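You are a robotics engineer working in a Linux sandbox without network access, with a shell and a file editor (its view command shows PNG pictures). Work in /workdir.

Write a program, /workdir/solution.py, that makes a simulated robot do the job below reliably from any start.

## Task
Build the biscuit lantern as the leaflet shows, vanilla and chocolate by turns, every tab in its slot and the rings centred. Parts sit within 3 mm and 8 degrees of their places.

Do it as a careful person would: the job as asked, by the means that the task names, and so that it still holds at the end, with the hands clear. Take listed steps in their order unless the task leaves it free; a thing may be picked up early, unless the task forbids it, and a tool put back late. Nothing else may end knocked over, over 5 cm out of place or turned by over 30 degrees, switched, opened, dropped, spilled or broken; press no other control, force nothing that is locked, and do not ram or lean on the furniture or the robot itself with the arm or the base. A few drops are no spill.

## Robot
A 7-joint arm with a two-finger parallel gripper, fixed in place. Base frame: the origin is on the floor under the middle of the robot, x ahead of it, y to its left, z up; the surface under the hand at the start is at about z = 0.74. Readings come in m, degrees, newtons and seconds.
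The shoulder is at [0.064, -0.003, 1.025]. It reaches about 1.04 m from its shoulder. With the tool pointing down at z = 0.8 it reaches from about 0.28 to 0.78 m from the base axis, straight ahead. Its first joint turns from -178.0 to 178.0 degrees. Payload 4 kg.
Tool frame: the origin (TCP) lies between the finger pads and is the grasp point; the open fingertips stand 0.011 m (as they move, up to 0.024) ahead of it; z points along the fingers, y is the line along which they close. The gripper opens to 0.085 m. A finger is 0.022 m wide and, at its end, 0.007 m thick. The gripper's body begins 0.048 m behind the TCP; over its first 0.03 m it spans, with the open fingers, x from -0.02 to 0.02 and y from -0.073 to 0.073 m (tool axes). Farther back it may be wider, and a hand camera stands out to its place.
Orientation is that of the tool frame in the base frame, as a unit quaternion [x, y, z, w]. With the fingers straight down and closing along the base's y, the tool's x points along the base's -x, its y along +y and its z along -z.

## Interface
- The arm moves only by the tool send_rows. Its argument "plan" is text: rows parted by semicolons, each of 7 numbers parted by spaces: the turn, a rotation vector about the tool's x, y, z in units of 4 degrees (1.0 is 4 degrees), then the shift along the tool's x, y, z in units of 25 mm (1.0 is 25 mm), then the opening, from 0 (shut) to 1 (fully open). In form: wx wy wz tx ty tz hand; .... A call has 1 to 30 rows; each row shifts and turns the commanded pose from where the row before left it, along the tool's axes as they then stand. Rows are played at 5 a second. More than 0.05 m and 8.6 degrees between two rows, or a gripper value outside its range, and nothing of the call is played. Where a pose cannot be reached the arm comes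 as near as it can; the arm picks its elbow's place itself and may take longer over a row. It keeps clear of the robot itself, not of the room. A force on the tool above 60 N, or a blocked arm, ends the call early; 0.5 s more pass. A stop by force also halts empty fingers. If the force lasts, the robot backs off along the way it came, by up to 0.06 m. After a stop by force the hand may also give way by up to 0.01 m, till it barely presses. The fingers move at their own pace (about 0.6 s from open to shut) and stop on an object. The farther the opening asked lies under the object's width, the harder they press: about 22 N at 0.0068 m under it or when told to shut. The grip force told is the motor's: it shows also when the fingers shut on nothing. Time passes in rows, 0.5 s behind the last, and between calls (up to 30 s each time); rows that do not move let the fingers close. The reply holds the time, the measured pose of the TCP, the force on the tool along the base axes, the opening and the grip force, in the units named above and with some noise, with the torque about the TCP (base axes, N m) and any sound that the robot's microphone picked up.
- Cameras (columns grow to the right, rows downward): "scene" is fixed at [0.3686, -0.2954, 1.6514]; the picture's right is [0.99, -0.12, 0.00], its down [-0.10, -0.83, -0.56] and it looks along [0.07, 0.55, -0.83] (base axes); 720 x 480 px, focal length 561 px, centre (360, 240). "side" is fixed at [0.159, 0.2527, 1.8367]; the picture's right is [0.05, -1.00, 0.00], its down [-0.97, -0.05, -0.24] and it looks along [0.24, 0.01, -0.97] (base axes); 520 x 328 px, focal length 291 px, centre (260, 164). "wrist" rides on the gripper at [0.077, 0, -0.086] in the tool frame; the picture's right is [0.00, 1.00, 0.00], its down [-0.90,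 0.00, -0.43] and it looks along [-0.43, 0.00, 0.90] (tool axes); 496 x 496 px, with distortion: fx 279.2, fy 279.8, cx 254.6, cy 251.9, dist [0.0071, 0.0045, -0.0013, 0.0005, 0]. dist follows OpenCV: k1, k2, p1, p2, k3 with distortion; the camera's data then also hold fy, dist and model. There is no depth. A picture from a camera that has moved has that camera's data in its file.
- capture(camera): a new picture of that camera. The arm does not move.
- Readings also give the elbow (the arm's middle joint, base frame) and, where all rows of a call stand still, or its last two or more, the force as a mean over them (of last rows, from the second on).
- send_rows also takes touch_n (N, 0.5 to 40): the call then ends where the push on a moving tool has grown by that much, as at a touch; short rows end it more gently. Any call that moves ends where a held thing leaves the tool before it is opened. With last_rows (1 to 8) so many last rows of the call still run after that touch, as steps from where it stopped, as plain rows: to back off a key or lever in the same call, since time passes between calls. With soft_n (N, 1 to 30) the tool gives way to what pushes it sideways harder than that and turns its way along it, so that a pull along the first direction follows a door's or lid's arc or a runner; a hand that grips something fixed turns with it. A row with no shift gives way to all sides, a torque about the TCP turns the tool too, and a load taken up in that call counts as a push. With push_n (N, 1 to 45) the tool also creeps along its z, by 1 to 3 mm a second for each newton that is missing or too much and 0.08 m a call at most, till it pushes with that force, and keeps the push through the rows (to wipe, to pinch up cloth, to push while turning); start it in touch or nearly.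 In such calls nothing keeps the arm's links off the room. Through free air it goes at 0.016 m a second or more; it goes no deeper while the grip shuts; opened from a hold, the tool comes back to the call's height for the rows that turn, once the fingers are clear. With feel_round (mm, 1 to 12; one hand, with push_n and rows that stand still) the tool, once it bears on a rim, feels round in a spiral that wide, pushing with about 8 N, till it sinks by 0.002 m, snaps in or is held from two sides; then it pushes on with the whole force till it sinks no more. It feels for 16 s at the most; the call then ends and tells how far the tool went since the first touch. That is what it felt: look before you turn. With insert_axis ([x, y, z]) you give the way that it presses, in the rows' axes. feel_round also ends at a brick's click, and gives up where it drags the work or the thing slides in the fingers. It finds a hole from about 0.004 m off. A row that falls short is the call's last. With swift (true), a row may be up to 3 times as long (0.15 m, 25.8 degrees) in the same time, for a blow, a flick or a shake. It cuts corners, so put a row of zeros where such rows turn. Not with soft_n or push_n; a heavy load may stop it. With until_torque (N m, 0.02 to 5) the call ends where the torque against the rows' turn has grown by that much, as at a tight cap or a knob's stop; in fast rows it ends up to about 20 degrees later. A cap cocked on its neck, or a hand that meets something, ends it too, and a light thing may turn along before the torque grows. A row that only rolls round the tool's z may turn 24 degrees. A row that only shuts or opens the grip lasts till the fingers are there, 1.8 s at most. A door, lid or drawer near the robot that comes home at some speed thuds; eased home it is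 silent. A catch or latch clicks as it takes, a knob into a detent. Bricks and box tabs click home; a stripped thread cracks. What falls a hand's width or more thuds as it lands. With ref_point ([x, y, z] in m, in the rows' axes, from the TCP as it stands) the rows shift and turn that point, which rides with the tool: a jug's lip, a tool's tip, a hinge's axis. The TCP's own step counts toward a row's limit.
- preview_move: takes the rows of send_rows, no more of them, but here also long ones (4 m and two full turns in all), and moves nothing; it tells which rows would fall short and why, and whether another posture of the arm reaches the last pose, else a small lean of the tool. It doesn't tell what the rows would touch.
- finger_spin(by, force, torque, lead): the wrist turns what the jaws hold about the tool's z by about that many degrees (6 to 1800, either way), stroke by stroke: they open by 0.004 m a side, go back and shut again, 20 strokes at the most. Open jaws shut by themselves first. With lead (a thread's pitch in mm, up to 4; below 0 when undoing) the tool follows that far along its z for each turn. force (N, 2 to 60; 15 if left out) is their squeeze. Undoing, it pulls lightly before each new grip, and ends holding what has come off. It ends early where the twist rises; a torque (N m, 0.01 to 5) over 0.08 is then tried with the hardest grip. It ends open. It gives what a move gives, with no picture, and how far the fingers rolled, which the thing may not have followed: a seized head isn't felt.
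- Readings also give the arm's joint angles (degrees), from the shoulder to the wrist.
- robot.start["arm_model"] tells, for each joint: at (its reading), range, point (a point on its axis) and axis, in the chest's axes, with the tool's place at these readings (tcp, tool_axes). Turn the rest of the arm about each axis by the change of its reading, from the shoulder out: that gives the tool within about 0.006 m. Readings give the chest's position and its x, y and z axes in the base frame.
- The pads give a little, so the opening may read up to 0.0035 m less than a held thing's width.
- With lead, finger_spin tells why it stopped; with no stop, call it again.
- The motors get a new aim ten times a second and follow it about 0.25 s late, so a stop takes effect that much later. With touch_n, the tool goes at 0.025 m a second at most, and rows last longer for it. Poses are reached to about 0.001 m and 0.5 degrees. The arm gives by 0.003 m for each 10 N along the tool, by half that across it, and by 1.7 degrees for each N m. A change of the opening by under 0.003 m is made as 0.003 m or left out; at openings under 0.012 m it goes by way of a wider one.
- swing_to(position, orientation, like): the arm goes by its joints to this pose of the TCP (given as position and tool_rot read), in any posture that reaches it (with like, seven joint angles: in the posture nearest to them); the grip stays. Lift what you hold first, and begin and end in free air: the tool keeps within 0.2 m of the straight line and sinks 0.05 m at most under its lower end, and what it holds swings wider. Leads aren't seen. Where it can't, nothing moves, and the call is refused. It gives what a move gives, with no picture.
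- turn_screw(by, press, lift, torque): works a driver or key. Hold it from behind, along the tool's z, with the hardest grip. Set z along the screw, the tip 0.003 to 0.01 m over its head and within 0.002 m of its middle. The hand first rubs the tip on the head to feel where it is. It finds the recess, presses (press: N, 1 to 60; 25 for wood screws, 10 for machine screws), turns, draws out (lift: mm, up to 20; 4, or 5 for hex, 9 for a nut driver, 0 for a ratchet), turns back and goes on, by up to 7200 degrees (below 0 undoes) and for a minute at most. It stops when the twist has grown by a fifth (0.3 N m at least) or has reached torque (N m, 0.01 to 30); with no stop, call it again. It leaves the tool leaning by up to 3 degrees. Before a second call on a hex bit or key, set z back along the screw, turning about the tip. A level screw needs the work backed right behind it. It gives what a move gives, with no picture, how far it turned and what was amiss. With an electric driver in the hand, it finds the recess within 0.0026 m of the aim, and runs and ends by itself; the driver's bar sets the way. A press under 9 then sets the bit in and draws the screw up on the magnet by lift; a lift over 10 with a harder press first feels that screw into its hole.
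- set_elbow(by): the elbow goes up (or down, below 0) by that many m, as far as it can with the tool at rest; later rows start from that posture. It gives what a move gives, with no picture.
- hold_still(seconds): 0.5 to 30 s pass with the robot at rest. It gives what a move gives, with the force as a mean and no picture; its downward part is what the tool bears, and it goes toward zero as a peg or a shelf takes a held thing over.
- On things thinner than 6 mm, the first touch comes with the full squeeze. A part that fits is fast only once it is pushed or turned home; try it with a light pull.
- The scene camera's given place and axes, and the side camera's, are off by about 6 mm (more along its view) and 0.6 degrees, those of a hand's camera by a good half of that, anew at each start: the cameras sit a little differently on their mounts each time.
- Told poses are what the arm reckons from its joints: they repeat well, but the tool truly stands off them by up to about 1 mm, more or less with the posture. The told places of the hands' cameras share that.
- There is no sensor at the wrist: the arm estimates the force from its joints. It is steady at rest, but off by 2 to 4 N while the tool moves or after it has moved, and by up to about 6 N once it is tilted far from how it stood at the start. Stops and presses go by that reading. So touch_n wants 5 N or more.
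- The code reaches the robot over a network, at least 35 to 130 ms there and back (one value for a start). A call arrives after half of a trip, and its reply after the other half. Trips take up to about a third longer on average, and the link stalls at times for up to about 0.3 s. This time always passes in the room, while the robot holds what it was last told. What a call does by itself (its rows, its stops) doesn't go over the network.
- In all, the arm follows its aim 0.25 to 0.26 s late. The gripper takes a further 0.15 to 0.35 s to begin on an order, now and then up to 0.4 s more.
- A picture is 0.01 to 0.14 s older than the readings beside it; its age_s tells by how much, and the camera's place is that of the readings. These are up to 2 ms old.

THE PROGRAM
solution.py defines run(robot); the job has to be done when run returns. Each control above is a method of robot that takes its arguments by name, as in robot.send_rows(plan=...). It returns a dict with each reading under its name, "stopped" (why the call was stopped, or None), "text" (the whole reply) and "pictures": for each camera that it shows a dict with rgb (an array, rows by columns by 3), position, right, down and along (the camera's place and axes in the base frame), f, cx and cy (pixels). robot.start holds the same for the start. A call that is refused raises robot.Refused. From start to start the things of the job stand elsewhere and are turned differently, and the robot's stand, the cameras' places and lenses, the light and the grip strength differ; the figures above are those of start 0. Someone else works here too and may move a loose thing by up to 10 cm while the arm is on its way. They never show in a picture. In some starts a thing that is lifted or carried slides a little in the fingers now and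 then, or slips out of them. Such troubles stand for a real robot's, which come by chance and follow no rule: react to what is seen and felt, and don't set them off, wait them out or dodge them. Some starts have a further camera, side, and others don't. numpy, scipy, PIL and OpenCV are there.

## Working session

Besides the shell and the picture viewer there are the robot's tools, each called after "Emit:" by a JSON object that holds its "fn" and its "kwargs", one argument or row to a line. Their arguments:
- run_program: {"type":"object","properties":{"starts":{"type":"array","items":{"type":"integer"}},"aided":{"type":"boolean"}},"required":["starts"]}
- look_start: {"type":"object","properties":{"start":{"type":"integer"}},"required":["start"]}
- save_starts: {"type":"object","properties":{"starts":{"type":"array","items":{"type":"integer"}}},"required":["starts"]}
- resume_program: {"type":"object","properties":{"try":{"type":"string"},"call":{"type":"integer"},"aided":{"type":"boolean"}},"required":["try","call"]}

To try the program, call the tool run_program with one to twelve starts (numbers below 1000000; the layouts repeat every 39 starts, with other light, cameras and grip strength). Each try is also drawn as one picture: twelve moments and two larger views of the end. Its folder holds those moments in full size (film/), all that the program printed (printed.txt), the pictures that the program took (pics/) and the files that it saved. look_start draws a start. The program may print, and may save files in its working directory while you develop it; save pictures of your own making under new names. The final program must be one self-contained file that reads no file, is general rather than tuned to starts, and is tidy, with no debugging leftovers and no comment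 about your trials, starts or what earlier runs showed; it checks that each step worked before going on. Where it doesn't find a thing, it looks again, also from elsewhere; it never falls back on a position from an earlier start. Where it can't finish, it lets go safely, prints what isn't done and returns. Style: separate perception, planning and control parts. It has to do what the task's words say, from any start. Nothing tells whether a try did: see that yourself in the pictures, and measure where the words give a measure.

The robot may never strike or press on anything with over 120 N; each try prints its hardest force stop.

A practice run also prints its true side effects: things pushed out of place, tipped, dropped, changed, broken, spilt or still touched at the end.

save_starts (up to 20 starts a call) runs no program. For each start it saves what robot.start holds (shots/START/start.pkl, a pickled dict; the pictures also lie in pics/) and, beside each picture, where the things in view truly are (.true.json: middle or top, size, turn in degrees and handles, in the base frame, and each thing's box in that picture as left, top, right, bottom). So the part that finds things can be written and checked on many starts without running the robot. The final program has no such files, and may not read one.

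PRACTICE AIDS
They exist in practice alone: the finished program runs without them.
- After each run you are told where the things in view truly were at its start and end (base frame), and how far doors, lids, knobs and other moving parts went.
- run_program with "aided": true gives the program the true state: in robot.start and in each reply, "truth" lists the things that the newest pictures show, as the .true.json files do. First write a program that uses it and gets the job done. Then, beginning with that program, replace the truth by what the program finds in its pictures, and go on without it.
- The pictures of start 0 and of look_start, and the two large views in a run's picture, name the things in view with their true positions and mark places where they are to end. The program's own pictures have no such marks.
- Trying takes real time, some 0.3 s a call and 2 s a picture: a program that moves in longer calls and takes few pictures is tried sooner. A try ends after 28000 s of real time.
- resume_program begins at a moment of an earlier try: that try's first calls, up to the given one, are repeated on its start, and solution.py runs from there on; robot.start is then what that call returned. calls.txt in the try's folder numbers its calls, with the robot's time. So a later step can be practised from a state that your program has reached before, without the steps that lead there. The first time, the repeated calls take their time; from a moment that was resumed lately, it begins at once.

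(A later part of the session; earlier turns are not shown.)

```bash
cd /workdir && cat src/f*.py
```

```text
# ======================================================================================================================
# Planning
# ======================================================================================================================

NEVER = float("inf")
DEAR = 8.0
HOVER = 42 * MM


def backed(tool, length):
    return tool @ shift(z=-length)


def pointing_down(position, yaw, tilt=0.0):
    """The tool at this position with its fingers down and its camera looking towards `yaw`."""
    return frame(position) @ turn(z=yaw) @ turn(y=180 - tilt)


def cheapest(options, bound, rest):
    """The option with the least bound + rest, and that sum. The rest, which is never negative, is slow to reckon."""
    best, least = None, NEVER
    for cost, option in sorted(((bound(option), option) for option in options), key=lambda pair: pair[0]):
        if cost >= least:
            break
        cost += rest(option)
        if cost < least:
            best, least = option, cost
    return best, least


class Kinematics:
    """The arm's postures. The elbow stands above the line from shoulder to wrist, unless it must shun the robot's mast."""

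    EASY = np.array([[-150, 150], [-90, 90], [-15, 15], [36, 128], [-70, 70], [28, 100], [-125, 125]])
    LIMIT = np.array([[-172, 172], [-115, 115], [-65, 65], [14, 142], [-125, 125], [10, 113], [-163, 163]])
    MAST = np.array([-0.105, 0.175])

    def __init__(self, start):
        model = start["arm_model"]
        points = np.array(model["point"])
        shoulder = np.r_[points[0, :2], points[1, 2]]
        self.upper, self.fore, self.hand = np.linalg.norm(np.diff([shoulder, points[3], points[5], model["tcp"]], axis=0), axis=1)
        self.shoulder = shoulder + start["chest position"]

    def elbow(self, reach):
        """The pan and lift (radians) that put the elbow within the forearm's length of the wrist, clear of the mast."""
        along = (reach @ reach + self.upper ** 2 - self.fore ** 2) / (2 * self.upper)
        for pan in np.arctan2(reach[1], reach[0]) - np.radians(np.arange(0, 90, 2)):
            ahead = reach[0] * np.cos(pan) + reach[1] * np.sin(pan)
            lift = np.arctan2(ahead, reach[2]) - np.arccos(min(along / np.hypot(ahead, reach[2]), 1))
            joint = self.upper * np.sin(lift) * np.array([np.cos(pan), np.sin(pan)])
            room = np.linalg.norm(np.linspace(joint, reach[:2], 7) - self.MAST, axis=1).min()
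            if pan < np.radians(57) or (pan < np.radians(87) and room > 0.13):
                break
        return pan, lift

    def posture(self, tool):
        reach = tool[:3, 3] - self.hand * tool[:3, 2] - self.shoulder
        pan, lift = np.degrees(self.elbow(reach))
        upper = turn(z=pan) @ turn(y=lift)
        fore = unit(reach @ upper[:3, :3] - self.upper * UP)
        swivel, bend = -bearing(fore), angle_between(fore, UP)
        wrist = (upper @ turn(z=-swivel) @ turn(y=bend))[:3, :3].T @ tool[:3, :3]
        return np.array([pan, lift, swivel, bend, -bearing(wrist[:, 2]), angle_between(wrist[:, 2], UP), bearing(wrist[2])])

    def tool(self, angles):
        upper = frame(self.shoulder) @ turn(z=angles[0]) @ turn(y=angles[1]) @ shift(z=self.upper) @ turn(z=-angles[2])
        fore = upper @ turn(y=angles[3]) @ shift(z=self.fore) @ turn(z=-angles[4])
        return fore @ turn(y=angles[5]) @ shift(z=self.hand) @ turn(z=180 - angles[6])

    def strain(self, *tools):
        """How near the worst of these poses takes the joints to their limits: 0 when all are at ease."""
        angles = np.array([self.posture(tool) for tool in tools])
        excess = ((angles[..., None] - self.EASY) / (self.LIMIT - self.EASY)).max(-1).clip(0).max(0)
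        return NEVER if excess.max() > 1 else 3 * float(excess @ excess)

    def around(self, azimuth, radius, height):
        return np.r_[(self.shoulder + radius * heading(azimuth))[:2], height]

    def azimuth(self, point):
        return bearing(point - self.shoulder)


class Seat:
    """Where a part is to go: a pose on a host, which the camera finds unless it is a bare spot.

    A guide is a loose thing on the host into whose middle the part has to enter.
    """

    def __init__(self, kind, host, local, guide=None, bare=False):
        self.kind = kind
        self.host = host
        self.local = local
        self.guide = guide
        self.bare = bare
        self.landmarks = [thing for thing in (host, guide) if thing]
        self.part = None
        self.attempts = 0

    @property
    def pose(self):
        return self.host.pose @ self.local

    @property
    def mouth(self):
        return frame(self.guide.pose[:3, 3], self.pose[:3, :3]) if self.guide else self.pose


class Move:
    """A way to take a part to a seat: the grip, and which of the part's like turns it is taken and set down in.

    A ring that lies only a little off its seat hops there, with whatever rests on it.
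    """

    def __init__(self, part, seat, grip, taken, set_down, cost):
        self.part = part
        self.seat = seat
        self.grip = grip
        self.taken = taken
        self.set_down = set_down
        self.cost = cost
        self.hop = part.kind in RINGS and not seat.bare and distance(part.pose, seat.pose) < 10 * MM and tilt_of(part.pose) < 8

    @property
    def pick(self):
        return self.part.pose @ self.taken @ self.grip.tool

    @property
    def goal(self):
        return self.seat.mouth @ self.set_down


class Planner:
    """Chooses grips, routes and viewpoints that the arm can reach and that keep the hand clear of the known things."""

    def __init__(self, scene, kinematics, eye):
        self.scene = scene
        self.kinematics = kinematics
        self.eye = eye

    def room(self, points, floor, *but):
        return min(self.scene.gaps(points, *but).min(), points[:, 2].min() - floor)

    def crowding(self, tool, opening, floor, part, least=0.8 * MM):
        """The cost of the hand's nearness to other things, at this pose and on the straight way there."""
        points = hand_points(opening)
        if carry(tool, points)[:, 2].min() - floor < least:
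            return NEVER
        room = self.room(carry(tool, points), floor - 5 * MM, part)
        if room > least:
            above = [self.room(carry(backed(tool, length), points[::3]), floor, part) for length in (HOVER / 2, HOVER)]
            room = min(room, *above)
        return NEVER if room < least else 4 * max(0.0, 1 - room / (6 * MM)) ** 2 + max(0.0, 1 - room / (15 * MM))

    def hidden(self, tool, points, *but):
        """The share of the points that the known things hide from the hand's camera."""
        eye, hidden = carry(tool, self.eye), np.zeros(len(points), bool)
        for thing in self.scene.known(self.scene.beyond, *but):
            if np.linalg.norm(thing.middle - points[0]) < thing.shape.radius + 0.1:
                back = inverse(thing.pose)
                hidden |= thing.shape.hides(carry(back, eye), carry(back, points))
        return hidden.mean()

    # Grips

    def reach(self, pick):
        """The cost to the arm of taking something at this pose of the tool."""
        lean = 180 - tilt_of(pick)
        return NEVER if lean > 62 else lean / 50 + self.kinematics.strain(pick, backed(pick, HOVER), raised(pick, HOVER))

    def floor(self, part, pose):
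        """The level that the hand has to stay above beside a part at this pose."""
        foot = carry(pose, part.shape.corners)[:, 2].min()
        return np.clip(foot - 0.5 * MM, self.scene.table - 0.5 * MM, self.scene.table + TRAY_HEIGHT)

    def take(self, part, grip, failed):
        """The best like turn in which to take the part with this grip, and its cost."""
        def tool(alike):
            return part.pose @ alike @ grip.tool

        def bound(alike):
            pose = tool(alike)
            again = sum(4 * abs(pose[:3, 1] @ other[:3, 1]) ** 8 * (pose[:3, 2] @ other[:3, 2]) ** 8 for other in failed)
            return self.reach(pose) + again

        return cheapest(part.kind.alike, bound,
                        lambda alike: self.crowding(tool(alike), grip.approach_opening, self.floor(part, part.pose), part))

    def possible(self, move):
        """Whether the part can still be taken as planned, now that its pose is better known."""
        floor = self.floor(move.part, move.part.pose)
        crowding = self.crowding(move.pick, move.grip.approach_opening, floor, move.part, -MM)
        return crowding + self.reach(move.pick) < NEVER

    def set_down(self, part, seat, held, opening, least=0.8 * MM):
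        """The best like turn in which to seat the part, with the tool at `held` in the part's axes, and its cost."""
        rise = HOVER if seat.bare else self.entry(part, seat.pose)

        def bound(alike):
            pose = seat.pose @ alike @ held
            lean = 180 - tilt_of(pose)
            if lean > 65:
                return NEVER
            awkward = lean / 25 + (0 if seat.bare else (lean / 42) ** 4)
            return awkward + self.kinematics.strain(pose, backed(pose, HOVER), raised(pose, rise))

        def rest(alike):
            pose = seat.pose @ alike @ held
            cost = self.crowding(pose, opening, self.floor(part, seat.pose), part, least)
            lift = part.kind.depth + 3 * MM
            points = carry(raised(seat.pose, lift), part.shape.corners)
            return cost if cost == NEVER or seat.bare else cost + 3 * self.hidden(raised(pose, lift), points, part)

        return cheapest(part.kind.alike, bound, rest)

    def takes(self, part, failed=()):
        """How to take the part as it lies, by grip. `failed` lists poses of the tool that did not work."""
        return functools.cache(lambda grip: self.take(part, grip, failed))

    def moves(self, part, seats, take):
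        """The best ways to take the part straight to each of these seats, the cheapest first."""
        moves = []
        for seat in seats:
            downs = [-(seat.pose @ alike)[2, :3] for alike in part.kind.alike]
            leans = {grip: np.degrees(np.arccos(np.max(downs @ grip.tool[:3, 2]).clip(-1, 1))) for grip in part.kind.grips}
            best = None
            for grip in sorted((grip for grip in leans if leans[grip] <= 65), key=lambda grip: grip.cost + leans[grip] / 25):
                limit = NEVER if best is None else best.cost
                if grip.cost + leans[grip] / 25 >= limit:
                    break
                taken, cost = take(grip)
                if grip.cost + leans[grip] / 25 + cost < limit:
                    set_down, more = self.set_down(part, seat, grip.tool, grip.release_opening)
                    if grip.cost + cost + more < limit:
                        best = Move(part, seat, grip, taken, set_down, grip.cost + cost + more)
            if best and best.hop:
                best.set_down = inverse(seat.pose) @ frame(seat.pose[:3, 3], levelled(part.pose @ best.taken)[:3, :3])
            moves += [best] if best else []
        return sorted(moves, key=lambda move: move.cost)

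    def spare_seats(self, part, attitudes):
        """For each bare spot, the most open and handy first: clear seats on it with the part turned in any of these ways."""
        def unhandiness(spot):
            middle = (self.scene.base.pose @ spot)[:3, 3]
            around = np.vstack([at_height(circle(radius, 16), z) for radius, z in ((0.03, 0.01), (0.07, 0.02), (0.12, 0.08))])
            tool = pointing_down(middle + 0.02 * UP, self.kinematics.azimuth(middle))
            return self.kinematics.strain(tool) - self.scene.gaps(middle + around, part).mean() / (3 * MM)

        def seat_on(spot, attitude):
            foot = carry(attitude, part.shape.corners - part.shape.middle)[:, 2].min()
            return Seat(part.kind, self.scene.base, spot @ shift(z=-foot) @ attitude @ shift(*-part.shape.middle), bare=True)

        for spot in sorted(SPARE_SPOTS, key=unhandiness):
            seats = [seat_on(spot, turn(z=yaw) @ attitude) for attitude in attitudes for yaw in range(0, 360, 45)]
            yield [seat for seat in seats if self.scene.gaps(carry(seat.pose, part.shape.skin[::3]), part).min() > 10 * MM]

    def stands(self, part, seat):
        """Groups of seats in which the part can wait upright for another grip. The candle rights itself from a lean."""
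        scene = self.scene
        if part.kind is CANDLE:
            return itertools.chain(*(self.spare_seats(part, [turn(x=lean)]) for lean in (22, 35)))
        sockets = [scene.holder] if part.kind is FINIAL else scene.sockets if part in scene.racked else []
        yaws = range(0, 180, 30) if part.kind is FINIAL else [0]
        stands = [Seat(part.kind, seat.host, seat.local @ turn(z=yaw), seat.guide) for yaw in yaws[1:]]
        return [stands + [Seat(part.kind, socket, turn(z=yaw)) for socket in sockets for yaw in yaws
                          if all(other.pose is None or distance(other.pose, socket.pose) > 20 * MM for other in scene.parts)]]

    def beds(self, part):
        """Groups of seats in which the part can lie flat in the open. The candle would roll away."""
        return [] if part.kind is CANDLE else self.spare_seats(part, part.kind.rests[1:2] or part.kind.rests)

    def aside(self, part):
        """A move of the part to a bed, or None."""
        take = self.takes(part)
        return next((move for beds in self.beds(part) for move in self.moves(part, beds, take)), None)

    def origin(self, part, pose):
        """The seat to which a part taken at this pose can be returned: the stand that it is in, or else a bare spot."""
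        stand = self.scene.stand_at(part.kind, pose)
        if stand is None:
            return Seat(part.kind, Thing(part.kind, pose), np.eye(4), bare=True)
        host, guide = (stand.host, stand.guide) if isinstance(stand, Seat) else (stand, None)
        return Seat(part.kind, host, inverse(host.pose) @ frame(stand.pose[:3, 3], levelled(pose)[:3, :3]), guide)

    def in_the_way(self, seat):
        """The loose parts that lie in or over a seat, the topmost first."""
        points = np.vstack([carry(raised(seat.pose, rise), seat.kind.shape.skin[::3]) for rise in np.arange(0, 0.08, 0.01)])
        parts = [part for part in self.scene.loose() if part.pose is not None]
        return sorted((part for part in parts if part.shape.gap(carry(inverse(part.pose), points)).min() < -1.5 * MM),
                      key=lambda part: -part.middle[2])

    def plan(self, part, seat, failed=(), changes=2):
        """The first move of a cheap way to the seat, with the whole way's cost, or None.

        Where the straight way is dear, the grip is changed in a stand, and if need be on a bed before that.
        """
        lying, take = part.pose, self.takes(part, failed)
        best = next(iter(self.moves(part, [seat], take)), None)
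        for stage in range(changes):
            enough = DEAR * (1 + 1.5 * stage)
            if best and best.cost < enough:
                break
            for first in (move for seats in (self.beds(part) if stage else self.stands(part, seat))
                          for move in self.moves(part, seats, take)):
                if best is None or first.cost + 1 < best.cost:
                    part.pose = first.goal if stage else levelled(first.goal)
                    rest = self.plan(part, seat, changes=stage)
                    part.pose = lying
                    first.cost += rest.cost + 1 if rest else NEVER
                    if first.cost < (best.cost if best else NEVER):
                        best = first
                if best and best.seat is not seat and best.cost < enough + DEAR * (0.5 + stage):
                    break
        return best

    def push(self, part):
        """Two poses of the shut hand between which it pushes a lying part to where it can be taken, or None."""
        scene, lying, middle = self.scene, part.pose, part.middle
        points, floor = carry(lying, part.shape.skin), self.floor(part, lying)
        least = min(scene.gaps(points, part).min(), 0) - 1.5 * MM
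        for length, yaw in itertools.product((0.03, 0.055, 0.08, 0.11), range(0, 360, 15)):
            way = heading(yaw)
            swept = np.vstack([points[::3] + way * gone for gone in np.arange(0.01, length + MM, 0.01)])
            if scene.gaps(swept, part).min() < least or carry(inverse(scene.base.pose), swept)[:, 0].max() > TABLE_EDGE:
                continue
            part.pose = shift(*way * length) @ lying
            freed = any(self.take(part, grip, ())[1] < DEAR / 2 for grip in part.kind.grips)
            part.pose = lying
            rear = min(points[np.abs(np.cross(points - middle, way)[:, 2]) < HALF_PAD], key=lambda point: point @ way)
            tips = middle + way * ((rear - middle) @ way - 17 * MM)
            for tilt, spin in itertools.product((0, 20, -20), (90, -90, 0, 180)) if freed else ():
                tips[2] = max(rear[2] - 4 * MM, floor + 1.5 * MM) + HALF_PAD * np.sin(np.radians(abs(tilt)))
                start = backed(pointing_down(tips, yaw + spin, tilt), tip_ahead(0))
                poses = [shift(*way * gone) @ start for gone in np.linspace(0, length + 10 * MM, 5)]
                if all(self.reach(pose) + self.crowding(pose, 0.0, floor, part) < NEVER for pose in poses):
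                    return poses[0], poses[-1]
        return None

    def entry(self, part, goal):
        """How far above its goal a part is clear of everything, so that it can come straight down from there."""
        points = carry(goal, part.shape.skin[::3])
        rises = np.arange(part.kind.depth + 25 * MM, 0.14, 5 * MM)
        return next((rise for rise in rises if self.scene.gaps(points + rise * UP, part).min() > 14 * MM), rises[-1])

    # Routes

    def perch(self, tool, height):
        """A pose that far above the given one, drawn in and leaning where the arm would not reach otherwise."""
        outward = heading(self.kinematics.azimuth(tool[:3, 3]))
        poses = [nudged(tool, np.r_[height * UP - pull * outward, lean * np.cross(outward, UP)])
                 for pull, lean in ((0, 0), (0.01, 6), (0.02, 12), (0.04, 18), (0.08, 24))]
        return next((pose for pose in poses if self.kinematics.strain(pose) < 5), None)

    def free(self, start, end, points, but):
        """Whether a swing between two postures keeps the points (tool axes) clear, and high over what is not known."""
        ends = [self.kinematics.tool(angles) for angles in (start, end)]
        count = int(max(distance(*ends) / (12 * MM), np.abs(end - start).max() / 4)) + 2
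        rooms = [self.scene.gaps(carry(tool, points), *but).min() for tool in ends]
        lows = [carry(tool, points)[:, 2].min() for tool in ends]
        for share in np.linspace(0, 1, count)[1:-1]:
            tool = self.kinematics.tool(start + share * (end - start))
            moved = carry(tool, points)
            gone = np.array([distance(tool, other) for other in ends])
            if moved[:, 2].min() < min(self.scene.table + 0.09, *(lows + 0.3 * gone - 3 * MM)):
                return False
            if self.scene.gaps(moved, *but).min() < min(16 * MM, *(np.minimum(rooms, 0.7 * np.array(rooms)) + 0.08 * gone - MM)):
                return False
        return True

    def pieces(self, start, goal):
        """Poses along the swing from a posture to the goal. The robot keeps to an arc only while that is nearly straight."""
        end = self.kinematics.posture(goal)
        first, halfway = self.kinematics.tool(start), self.kinematics.tool((start + end) / 2)
        bulge = np.linalg.norm(halfway[:3, 3] - (first[:3, 3] + goal[:3, 3]) / 2)
        shares = np.linspace(0, 1, int(np.sqrt(bulge / (45 * MM))) + 2)[1:-1]
        return [self.kinematics.tool(start + share * (end - start)) for share in shares] + [goal]

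    def route(self, angles, goal, opening, load=None, in_hand=None):
        """The poses through which to swing to the goal, as low as is clear; None if there is no way."""
        if self.kinematics.strain(goal) == NEVER:
            return None
        points = hand_points(round(opening, 3))[::5]
        if load:
            points = np.vstack([points, carry(in_hand, load.shape.skin[::4])])
        heights = (0, 0.03, 0.06, 0.09, 0.13, 0.18, 0.24)
        ups = [(h, self.perch(self.kinematics.tool(angles), h)) for h in heights[1:]]
        downs = [(h, self.perch(goal, h)) for h in heights[1:]]
        ups = [(0, None, angles)] + [(h + 0.05, pose, self.kinematics.posture(pose)) for h, pose in ups if pose is not None]
        end = self.kinematics.posture(goal)
        downs = [(0, None, end)] + [(h + 0.05, pose, self.kinematics.posture(pose)) for h, pose in downs if pose is not None]
        free = functools.cache(lambda a, b: a == b or self.free(np.array(a), np.array(b), points, [load]))
        for up, down in sorted(itertools.product(ups, downs), key=lambda pair: pair[0][0] + pair[1][0]):
            first, second, third, last = map(tuple, (angles, up[2], down[2], end))
            if free(first, second) and free(third, last) and free(second, third):
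                stops = [pose for pose in (up[1], down[1], goal) if pose is not None]
                starts = [angles, *map(self.kinematics.posture, stops)]
                return [piece for start, stop in zip(starts, stops) for piece in self.pieces(start, stop)]
        return None

    # Viewpoints

    def open_air(self, tool, opening):
        room = self.room(carry(tool, hand_points(round(opening, 3))[::4]), self.scene.table + 0.04)
        return NEVER if room < 15 * MM else 2 * max(0.0, 1 - room / (30 * MM))

    def fan(self, azimuth, spread_):
        """High poses from which the camera sees the table on both sides of this azimuth, going there and back."""
        azimuths = np.unique(np.clip(azimuth + np.arange(-spread_, spread_ + 1, 27), -120, 92))
        stops = [(a, a + 90) for a in azimuths - 4] + [(a, a - 90) for a in azimuths[::-1] + 4]
        return [pointing_down(self.kinematics.around(a, 0.52, self.scene.table + 0.32), yaw) for a, yaw in stops]

    def viewpoints(self, target, depth, tilts, angles, opening, *but):
        """One pose for each tilt from which the camera sees the target, each from another side."""
        chosen = []
        for tilt in tilts:
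            def bound(tool):
                sight = unit(carry(tool, self.eye) - target)
                alike = sum(5 * np.exp(-(angle_between(sight, carry(other, self.eye) - target) / 22) ** 2)
                            + 2 * np.exp(-(angle_between(tool[:3, 0], other[:3, 0]) / 60) ** 2) for other in chosen)
                return self.kinematics.strain(tool) + alike + np.abs(self.kinematics.posture(tool) - angles).max() / 150

            options = [(pointing_down(target, yaw, tilt + lean) @ shift(-30 * MM, 0, -depth - more), 25 * more + abs(lean) / 8)
                       for yaw in range(0, 360, 20) for more in (0, 0.05, 0.1) for lean in (0, 20, -20, 35, -35)]
            best, _ = cheapest(options, lambda option: bound(option[0]) + option[1],
                               lambda option: self.open_air(option[0], opening) + 4 * self.hidden(option[0], target[None], *but))
            if best is not None:
                chosen.append(best[0])
                angles = self.kinematics.posture(best[0])
        return chosen

    def lookout(self, pick, opening):
        """A pose behind and beside a grip from which to look at the part before coming near."""
        options = [(pick @ shift(ahead, aside, -back), 40 * abs(back - 0.09) + 20 * abs(abs(aside) - 0.045) + 20 * abs(ahead))
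                   for back in (0.06, 0.09, 0.12) for aside in (-0.045, 0.045, -0.02, 0.02, 0) for ahead in (0, 0.03, -0.03)]
        best, _ = cheapest(options, lambda option: option[1] + self.kinematics.strain(option[0]) / 2,
                           lambda option: self.open_air(option[0], opening))
        return backed(pick, HOVER) if best is None else best[0]
```

```bash
cd /workdir && cat src/g*.py hook.py mk.sh
```

```text
# ======================================================================================================================
# Control
# ======================================================================================================================

class Mishap(Exception):
    """A step did not work; another attempt may."""


class Arm:
    """The robot's controls in terms of poses. `aim` is the commanded pose, from which rows count."""

    ROW_SHIFT = 25 * MM
    ROW_TURN = 4.0
    TOUCH = 6.0
    GENTLE = 7.0

    def __init__(self, robot, kinematics):
        self.robot = robot
        self.kinematics = kinematics
        self.camera = Camera()
        self._read(robot.start)
        self.aim = self.pose
        self.asked = min(self.opening, FULL_OPENING)

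    def _read(self, reply):
        self.pose = frame(reply["position"], Rotation.from_quat(reply["tool_rot"]).as_matrix())
        self.angles = np.array(reply["joint angles"], float)
        self.opening = reply["grip_width"]
        self.squeeze = reply["grasp_force"]
        self.stopped = reply["stopped"]

    def _rows(self, goal, step, turn_step=5.0):
        change = difference(goal, self.aim)
        count = int(max(np.linalg.norm(change[:3]) / step, np.linalg.norm(change[3:]) / turn_step)) + 1
        rows = []
        for _ in range(count):
            back = self.aim[:3, :3].T / count
            rows.append(np.r_[back @ change[3:] / self.ROW_TURN, back @ change[:3] / self.ROW_SHIFT])
            self.aim = nudged(self.aim, change / count)
        return rows

    def _send(self, rows, **options):
        """Plays rows, and tells whether they ran to their end."""
        for first in range(0, len(rows), 30):
            plan = "; ".join(" ".join(f"{value:.5f}" for value in (*row, self.asked / FULL_OPENING))
                             for row in rows[first:first + 30])
            self._read(self.robot.send_rows(plan=plan, **options))
            if self.stopped:
                break
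        self._check_aim()
        return not self.stopped

    def _check_aim(self):
        off = difference(self.pose, self.aim)
        if self.stopped or np.linalg.norm(off[:3]) > 2.5 * MM or np.linalg.norm(off[3:]) > 1.5:
            self.aim = self.pose

    def swing(self, goal, halvings=3):
        """Goes to the goal by the joints, in shorter pieces where the robot refuses the whole. Tells whether it arrived."""
        posture = self.kinematics.posture(goal)
        try:
            self._read(self.robot.swing_to(position=goal[:3, 3].tolist(), like=posture.tolist(),
                                           orientation=Rotation.from_matrix(goal[:3, :3]).as_quat().tolist()))
        except self.robot.Refused:
            if not halvings:
                return self.line(goal) and distance(self.pose, goal) < 5 * MM
            halfway = self.kinematics.tool((self.angles + posture) / 2)
            return self.swing(halfway, halvings - 1) and self.swing(goal, halvings - 1)
        self.aim = goal
        self._check_aim()
        return not self.stopped

    def line(self, goal, step=15 * MM):
        """Goes straight to the goal. Tells whether it arrived."""
        return self._send(self._rows(goal, step) + [np.zeros(6)])

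    def feel(self, goal, slow, touch=TOUCH):
        """Goes straight to the goal, slowly over the last stretch, and stops at a touch. Tells whether it arrived."""
        way = difference(goal, self.aim)
        length = np.linalg.norm(way[:3])
        rows = self._rows(nudged(self.aim, way * (1 - slow / length)), 4.5 * MM) if length > slow + 2 * MM else []
        return self._send(rows + self._rows(goal, 1.6 * MM), touch_n=touch)

    def settle(self, goal, gauge, tolerance, aside):
        """Brings the tool to the goal so that the pose `gauge`, which it has there, is met within the tolerances.

        The motors ignore very small steps, so each correction is made on the way back from a short swerve `aside`.
        """
        held = inverse(goal) @ gauge
        self.line(goal)
        for _ in range(6):
            error = gauge[:3, 3] - (self.pose @ held)[:3, 3]
            if self.stopped or np.linalg.norm(error @ gauge[:3, :2] / tolerance) < 1:
                break
            self.aim = frame(self.aim[:3, 3] + 0.4 * (self.pose[:3, 3] - self.aim[:3, 3]), self.aim[:3, :3])
            target = frame(self.pose[:3, 3] + error, self.aim[:3, :3])
            self._send(self._rows(shift(*aside) @ target, 0.02) + self._rows(target, 0.02) + [np.zeros(6)])
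        return not self.stopped

    def grip(self, opening):
        self.asked = opening
        self._send([np.zeros(6)])

    def steady_squeeze(self, count=3):
        """The mean of a few readings of the grip force, which is noisy."""
        readings = [self.squeeze]
        for _ in range(count - 1):
            self._read(self.robot.hold_still(seconds=0.5))
            readings.append(self.squeeze)
        return float(np.mean(readings))

    def pinch(self, width, wide, squeeze):
        """Takes a brittle thing of about this width lightly, by closing a hair more each time until the pads press that hard.

        The jaws make no small steps, so each try starts from the opening `wide`.
        """
        widest = 1.02 * width
        steps = np.r_[widest + np.array([1.5, 0.9]) * MM, np.arange(widest + 0.4 * MM, 0.95 * width - 1.7 * MM, -0.2 * MM)]
        for opening in steps[steps < wide - 2.5 * MM]:
            self.grip(wide)
            self.grip(opening)
            if self.squeeze > squeeze + 1.2 or (self.squeeze > squeeze - 0.6 and self.steady_squeeze() > squeeze):
                break
        for opening in self.asked + np.arange(1, 5) * 0.25 * MM:
            if self.squeeze <= self.GENTLE or opening > wide - 2.5 * MM:
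                break
            self.grip(wide)
            self.grip(opening)

    def look(self):
        return View(self.robot.capture(camera="wrist")["pictures"]["wrist"], self.camera, self.pose, self.opening)

    def overviews(self):
        """New pictures from the fixed cameras."""
        names = [name for name in self.robot.start["pictures"] if name != "wrist"]
        return [View(self.robot.capture(camera=name)["pictures"][name]) for name in names]




# ---- development hooks (not part of the program)
import pickle as _pk, time as _tm, traceback as _tb, builtins as _bi, os as _os
np.set_printoptions(precision=2, suppress=True, linewidth=200)
_G = {'n': 0, 'clock': 0, 'log': None, 'cap': 0, 'B': None, 'rec': []}
def _log(*a):
    if _G['log'] is None: _G['log'] = open(_G.get('logname', 'log.txt'), 'w')
    _bi.print('%3d %4.0f' % (_G['n'], _G['clock']), *[str(x).replace('np.float64', '').replace('np.float32', '') for x in a], file=_G['log'], flush=True)
def print(*a):
    _log('>>', *a); _bi.print(_G['n'], *a)
def _sh(p): return None if p is None else '%s y%.1f t%.1f' % ((p[:3, 3]*1e3).round(1), bearing(p[:3, 0]), tilt_of(p))
def _d(a, b): return ' '.join('%.1f' % x for x in difference(a, b)*([1e3]*3+[1]*3)).join('[]')
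def _l(a, b): return _d(inverse(b)@a, np.eye(4))
def _tr(th, pose):
    T = _G.get('truth')
    if not T or pose is None: return ''
    T = T['things'] if isinstance(T, dict) else T
    key = th.kind.name.split()[-1].replace('finial', 'crescent|finial').replace('candle', 'candle|light'); m = carry(pose, th.shape.middle)
    import re
    c = [t for t in T if re.search(key, t['name']) and 'centre' in t]
    if not c: return 'T?'
    t = min(c, key=lambda t: np.linalg.norm(t['centre']-m)); e = (m-t['centre'])*1e3
    return 'T%s y%.0f t%s' % ((e@levelled(pose)[:3, :3] if tilt_of(pose) < 30 and len(th.kind.alike) == 2 else e).round(1), wrap(bearing(pose[:3, 0])-t.get('yaw', 0), 360/len(th.kind.alike)), t.get('tilt'))
def _f(f): return '%.2f/%.2f' % (f.support, f.key)
class _Rec:
    def __init__(s, r): s.r = r; s.start = r.start; s.Refused = r.Refused
    def __getattr__(s, name):
        def f(**kw):
            try: o = getattr(s.r, name)(**kw)
            except s.r.Refused as e:
                _log('REFUSED', name, e); raise
            _G['n'] += 1; _G['clock'] = o.get('clock', _G['clock'])
            if o.get('truth') and name == 'capture': _G['truth'] = o['truth']
            if o.get('stopped'): _log('   stop', name, o['stopped'][:75], o['contact_force'], o['grip_width'], o['grasp_force'])
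            if 'ound' in o.get('text', '').replace('round', '').replace('found', '') or 'hear' in o.get('text', ''): _log('   TEXT', [l for l in o['text'].split('\n') if 'ound' in l or 'hear' in l])
            hp = o.get('hardest press of base, trunk or arm so far')
            if hp != _G.get('hp'): _G['hp'] = hp; print('PRESS', hp, name)
            return o
        return f
def _wrap(cls, name, after):
    f = getattr(cls, name)
    def g(self, *a, **k):
        t = _tm.process_time(); pre = a[0].pose if a and isinstance(a[0], (Thing, Seat)) else None
        r = f(self, *a, **k); after(self, r, pre, _tm.process_time()-t, *a, **k); return r
    setattr(cls, name, g)
_look = Arm.look
def _look2(self):
    pic = self.robot.capture(camera='wrist')['pictures']['wrist']; B = _G['B']
    v = View(pic, self.camera, self.pose, self.opening); v.n = _G['n']
    _pk.dump(dict(pic={k: x for k, x in pic.items() if k != 'rgb'}, jpg=cv2.imencode('.png', pic['rgb'])[1] if _os.path.exists('/workdir/KEEP') else None, tool=self.pose, opening=self.opening, corr=self.camera.correction,
                  truth=_G.get('truth'), casts=self.camera.casts, things=[t.pose for t in B.scene.things], table=B.scene.table, in_hand=B.in_hand,
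                  lantern=[B.scene.things.index(t) for t in B.scene.lantern], load=B.move and B.scene.things.index(B.move.part)), open('v%04d.pkl' % v.n, 'wb'))
    return v
Arm.look = _look2
_fit = Scene.fit
def _fit2(self, *a, **k):
    r = _fit(self, *a, **k); _G.setdefault('fits', []).append(r[1]); _G['fits'] = _G['fits'][-4:]; return r
Scene.fit = _fit2
def _fs(n): return ' '.join(_f(f) for f in _G.pop('fits')[-n:])
_conf = Evidence.confidence
def _conf2(self, p, f):
    c = _conf(self, p, f); _G.setdefault('conf', []).append((round(c, 2), round(float(f.support), 2))); return c
Evidence.confidence = _conf2
def _pc():
    c = _G.pop('conf', []); return c[:1]+sorted(c[1:])[::-1][:2]
_fg = Scene.fit_group
def _fg2(self, *a, **k):
    r = _fg(self, *a, **k); _G['gfit'] = r[1]; return r
Scene.fit_group = _fg2
_wrap(Scene, 'track', lambda s, r, pre, t, th, v: _log(' track', r, _fs(4), _pc(), _l(th.pose, pre), _tr(th, th.pose)))
_wrap(Scene, 'search', lambda s, r, pre, t, th, v, *a: _log(' find', th.kind.name, len(v), [(round(c, 2), _sh(p)) for c, p in r[:2]], _G.pop('conf', 0) and '', r and _tr(th, r[0][1]), '%.1fs' % t))
_wrap(Scene, 'search_base', lambda s, r, pre, t, *a: _log(' base', [(round(c, 2), _sh(p)) for c, p in r[:2]], _pc() and ''))
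_wrap(Scene, 'calibrate', lambda s, r, pre, t, c, *a: _log(' calib', r, _d(c.correction, np.eye(4)), _sh(s.base.pose)))
_wrap(Scene, 'find_rack', lambda s, r, pre, t, *a: _log(' rack', r, _sh(s.rack.pose)))
_wrap(Scene, 'follow', lambda s, r, pre, t, seat, *a: _log(' follow', r, _f(_G['gfit']), _l(seat.pose, pre), _tr(seat.host, seat.host.pose)))
_wrap(Scene, 'seated', lambda s, r, pre, t, p, seat, *a: _log(' seated', p.kind.name, r, _fs(2), p.pose is not None and _l(p.pose, seat.pose), _tr(p, p.pose)))
_wrap(Scene, 'fit_held', lambda s, r, pre, t, p, ih, w, v: _log(' held', _f(r[1]), _d(r[0], ih), 'dent %.1f' % ((r[1].values[6]+DENT)*1e3), '%.1fs' % t, _tr(p, v.tool@r[0])))
_wrap(Builder, 'choose', lambda s, r, pre, t, seat: _log('CHOOSE', r.part.kind.name, _sh(r.part.pose), 'w%.0f' % (r.grip.width*1e3), 'cost %.1f' % r.cost, 'lean %.0f/%.0f' % (180-tilt_of(r.pick), 180-tilt_of(r.goal@r.grip.tool)),
      s.kinematics.posture(r.pick)[3:].astype(int), s.kinematics.posture(r.goal@r.grip.tool)[3:].astype(int), 'HOP' if r.hop else '' if r.seat is seat else 'BARE '+_sh(r.goal) if r.seat.bare else 'DETOUR', '%.1fs' % t))
_wrap(Planner, 'push', lambda s, r, pre, t, *a: _log('PUSH', r and [_sh(p) for p in r], '%.1fs' % t))
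_wrap(Scene, 'recall', lambda s, r, pre, t, *a: r and _log(' recall', round(r[0][0], 2), _sh(r[0][1])))
_wrap(Planner, 'route', lambda s, r, pre, t, *a: (r is None or len(r) > 1 or t > 1) and _log(' route', r and [round(p[2, 3], 3) for p in r], '%.1fs' % t))
_wrap(Arm, 'settle', lambda s, r, pre, t, goal, gauge, *a: _log(' settle', _l(s.pose@inverse(goal)@gauge, gauge)))
_wrap(Arm, 'feel', lambda s, r, pre, t, goal, *a: _log(' feel', r, 'left %.1f' % (1e3*((s.pose@_G['B'].in_hand)[2, 3]-_G['B'].move.goal[2, 3])) if _G['B'].move else _d(s.pose, goal)))
_wrap(Arm, 'grip', lambda s, r, pre, t, o: _G.setdefault('g', []).append('%.1f>%.1f/%.1f' % (o*1e3, s.opening*1e3, s.squeeze)) or o == 0 and _log(' shut', _G.pop('g')[-1]))
_pinch = Arm.pinch
def _pinch2(self, *a):
    _G['g'] = []; r = _pinch(self, *a); _log(' pinch', len(_G['g'])//2, *[g for g in _G['g'][1::2] if float(g.split('/')[1]) > 0.25 or g == _G['g'][-1]]); return r
Arm.pinch = _pinch2
_cl = Builder.check_load
def _cl2(self):
    if self.move and abs(self.arm.squeeze-_G.get('sq', 0)) > 1.5: _G['sq'] = self.arm.squeeze; _log('   load %.1f/%.1f' % (self.arm.opening*1e3, self.arm.squeeze))
    _cl(self)
Builder.check_load = _cl2
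_wrap(Arm, 'swing', lambda s, r, pre, t, goal, *a: (not r or np.abs(s.angles-s.kinematics.posture(goal)).max() > 4) and _log(' swing', r, s.angles, s.kinematics.posture(goal)))
_adv = Builder.advance
def _adv2(self, seat):
    S = self.scene
    if not seat.attempts:
        _pk.dump(dict(things=[t.pose for t in S.things], table=S.table, lantern=[S.things.index(t) for t in S.lantern], corr=self.arm.camera.correction, casts=self.arm.camera.casts, n=_G['n'],
                  seats=[(x.local, x.part and S.things.index(x.part)) for x in S.seats], angles=self.arm.angles), open('state%04d.pkl' % _G['n'], 'wb'))
    _log('==== STEP' if not seat.attempts else '== again', S.seats.index(seat), seat.kind.name); _adv(self, seat)
Builder.advance = _adv2
_lo = Builder.look_over
def _lo2(self): _log('== look over'); _lo(self)
Builder.look_over = _lo2
_wrap(Arm, 'steady_squeeze', lambda s, r, pre, t, *a: _G['g'].__setitem__(-1, _G['g'][-1]+'/m%.1f' % r) if not a else _log('   steady %.2f' % r, '%.1f>%.1f' % (s.asked*1e3, s.opening*1e3)))
_init = Builder.__init__
def _init2(self, robot):
    _init(self, robot); _G['B'] = self
Builder.__init__ = _init2
_build = Builder.build
def _build2(self):
    try: _build(self)
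    except (Failure, Mishap): raise
    except Exception: print(_tb.format_exc()); raise
Builder.build = _build2
# drop injection: DROP = {start-independent rule}
_swing = Arm.swing
def _swing3(self, goal, *a):
    B = _G['B']
    if DROP and B.move and B.move.seat in B.scene.seats and distance(goal, self.pose) > 0.1:
        k = B.scene.seats.index(B.move.seat); rng = _G.setdefault('drng', np.random.default_rng(int(abs(self.robot.start['position'][0])*1e4)))
        if k not in _G.setdefault('asked', []):
            _G['asked'].append(k)
            if rng.random() < DROP.get(B.move.part.kind.name.split()[-1], 0):
                sh = rng.uniform(0.05, 0.95); post = self.kinematics.posture(goal)
                _swing(self, self.kinematics.tool(self.angles+sh*(post-self.angles)))
                print('INJECT drop', B.move.part.kind.name, '%.2f' % sh, _sh(self.pose@B.in_hand)); o = self.asked
                self.grip(B.move.grip.release_opening); self.grip(o); return True
    return _swing(self, goal, *a)
Arm.swing = _swing3
def _restore(B, f):
    st = _pk.load(open(f, 'rb')); S = B.scene; S.seats = leaflet_steps(S)
    for t, p in zip(S.things, st['things']): t.pose = p
    S.table = st['table']; S.lantern = [S.things[i] for i in st['lantern']]; B.arm.camera.correction = st['corr']; B.arm.camera.casts = st['casts']; _G['n'] = st['n']
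    for x, (l, p) in zip(S.seats, st['seats']): x.local = l; x.part = p and S.things[p]
_run = run
def run(robot):
    global RESUME
    t0 = _tm.time()
    if RESUME == 'auto':
        import glob
        a = np.array(robot.start['joint angles'])
        RESUME = min(sorted(glob.glob('/workdir/runs/*/state*.pkl'))[::-1][:1500], key=lambda f: np.abs(_pk.load(open(f, 'rb'))['angles']-a).max().round(2))[14:]; _bi.print(RESUME)
    if RESUME:
        n = int(RESUME.split('start')[1].split('/')[0]); st0 = _pk.load(open('/workdir/shots/%d/start.pkl' % (n % 39), 'rb'))
        class R2: pass
        r = _Rec(robot); r.start = dict(robot.start); r.start['arm_model'] = st0['arm_model']; r.start.setdefault('chest position', st0['chest position'])
        if 'position' not in r.start: r.start.update(robot.hold_still(seconds=0.5))
        r.start['pictures'] = dict(st0['pictures'], wrist=robot.capture(camera='wrist')['pictures']['wrist'])
        global leaflet_steps
        _steps = leaflet_steps
        def sv(self):
            global leaflet_steps
            _restore(self, '/workdir/runs/'+RESUME); seats = self.scene.seats; leaflet_steps = lambda s: seats
        Builder.survey = sv
        _c2 = Builder.complete
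        Builder.complete = lambda self, seats: all(x.part for x in seats) and len(seats) < 20 or _c2(self, seats)
    else: r = _Rec(robot)
    try: _run(r)
    except Exception: _log(_tb.format_exc()); raise
    import resource; _log('END real %.0f cpu %.0f rss %.0f' % (_tm.time()-t0, _tm.process_time(), resource.getrusage(0).ru_maxrss/1e3))
#!/bin/bash
# ./mk.sh            dev build;  ./mk.sh final;  ./mk.sh 012_start0/state0100.pkl;  DROP="dict(leaf=.3)" ./mk.sh
cd /workdir; cat src/*.py > solution.py
if [ "$1" != final ]; then echo "RESUME = '$1'; DROP = ${DROP:-None}" >> solution.py; cat hook.py >> solution.py; fi
python3 -m py_compile solution.py
```

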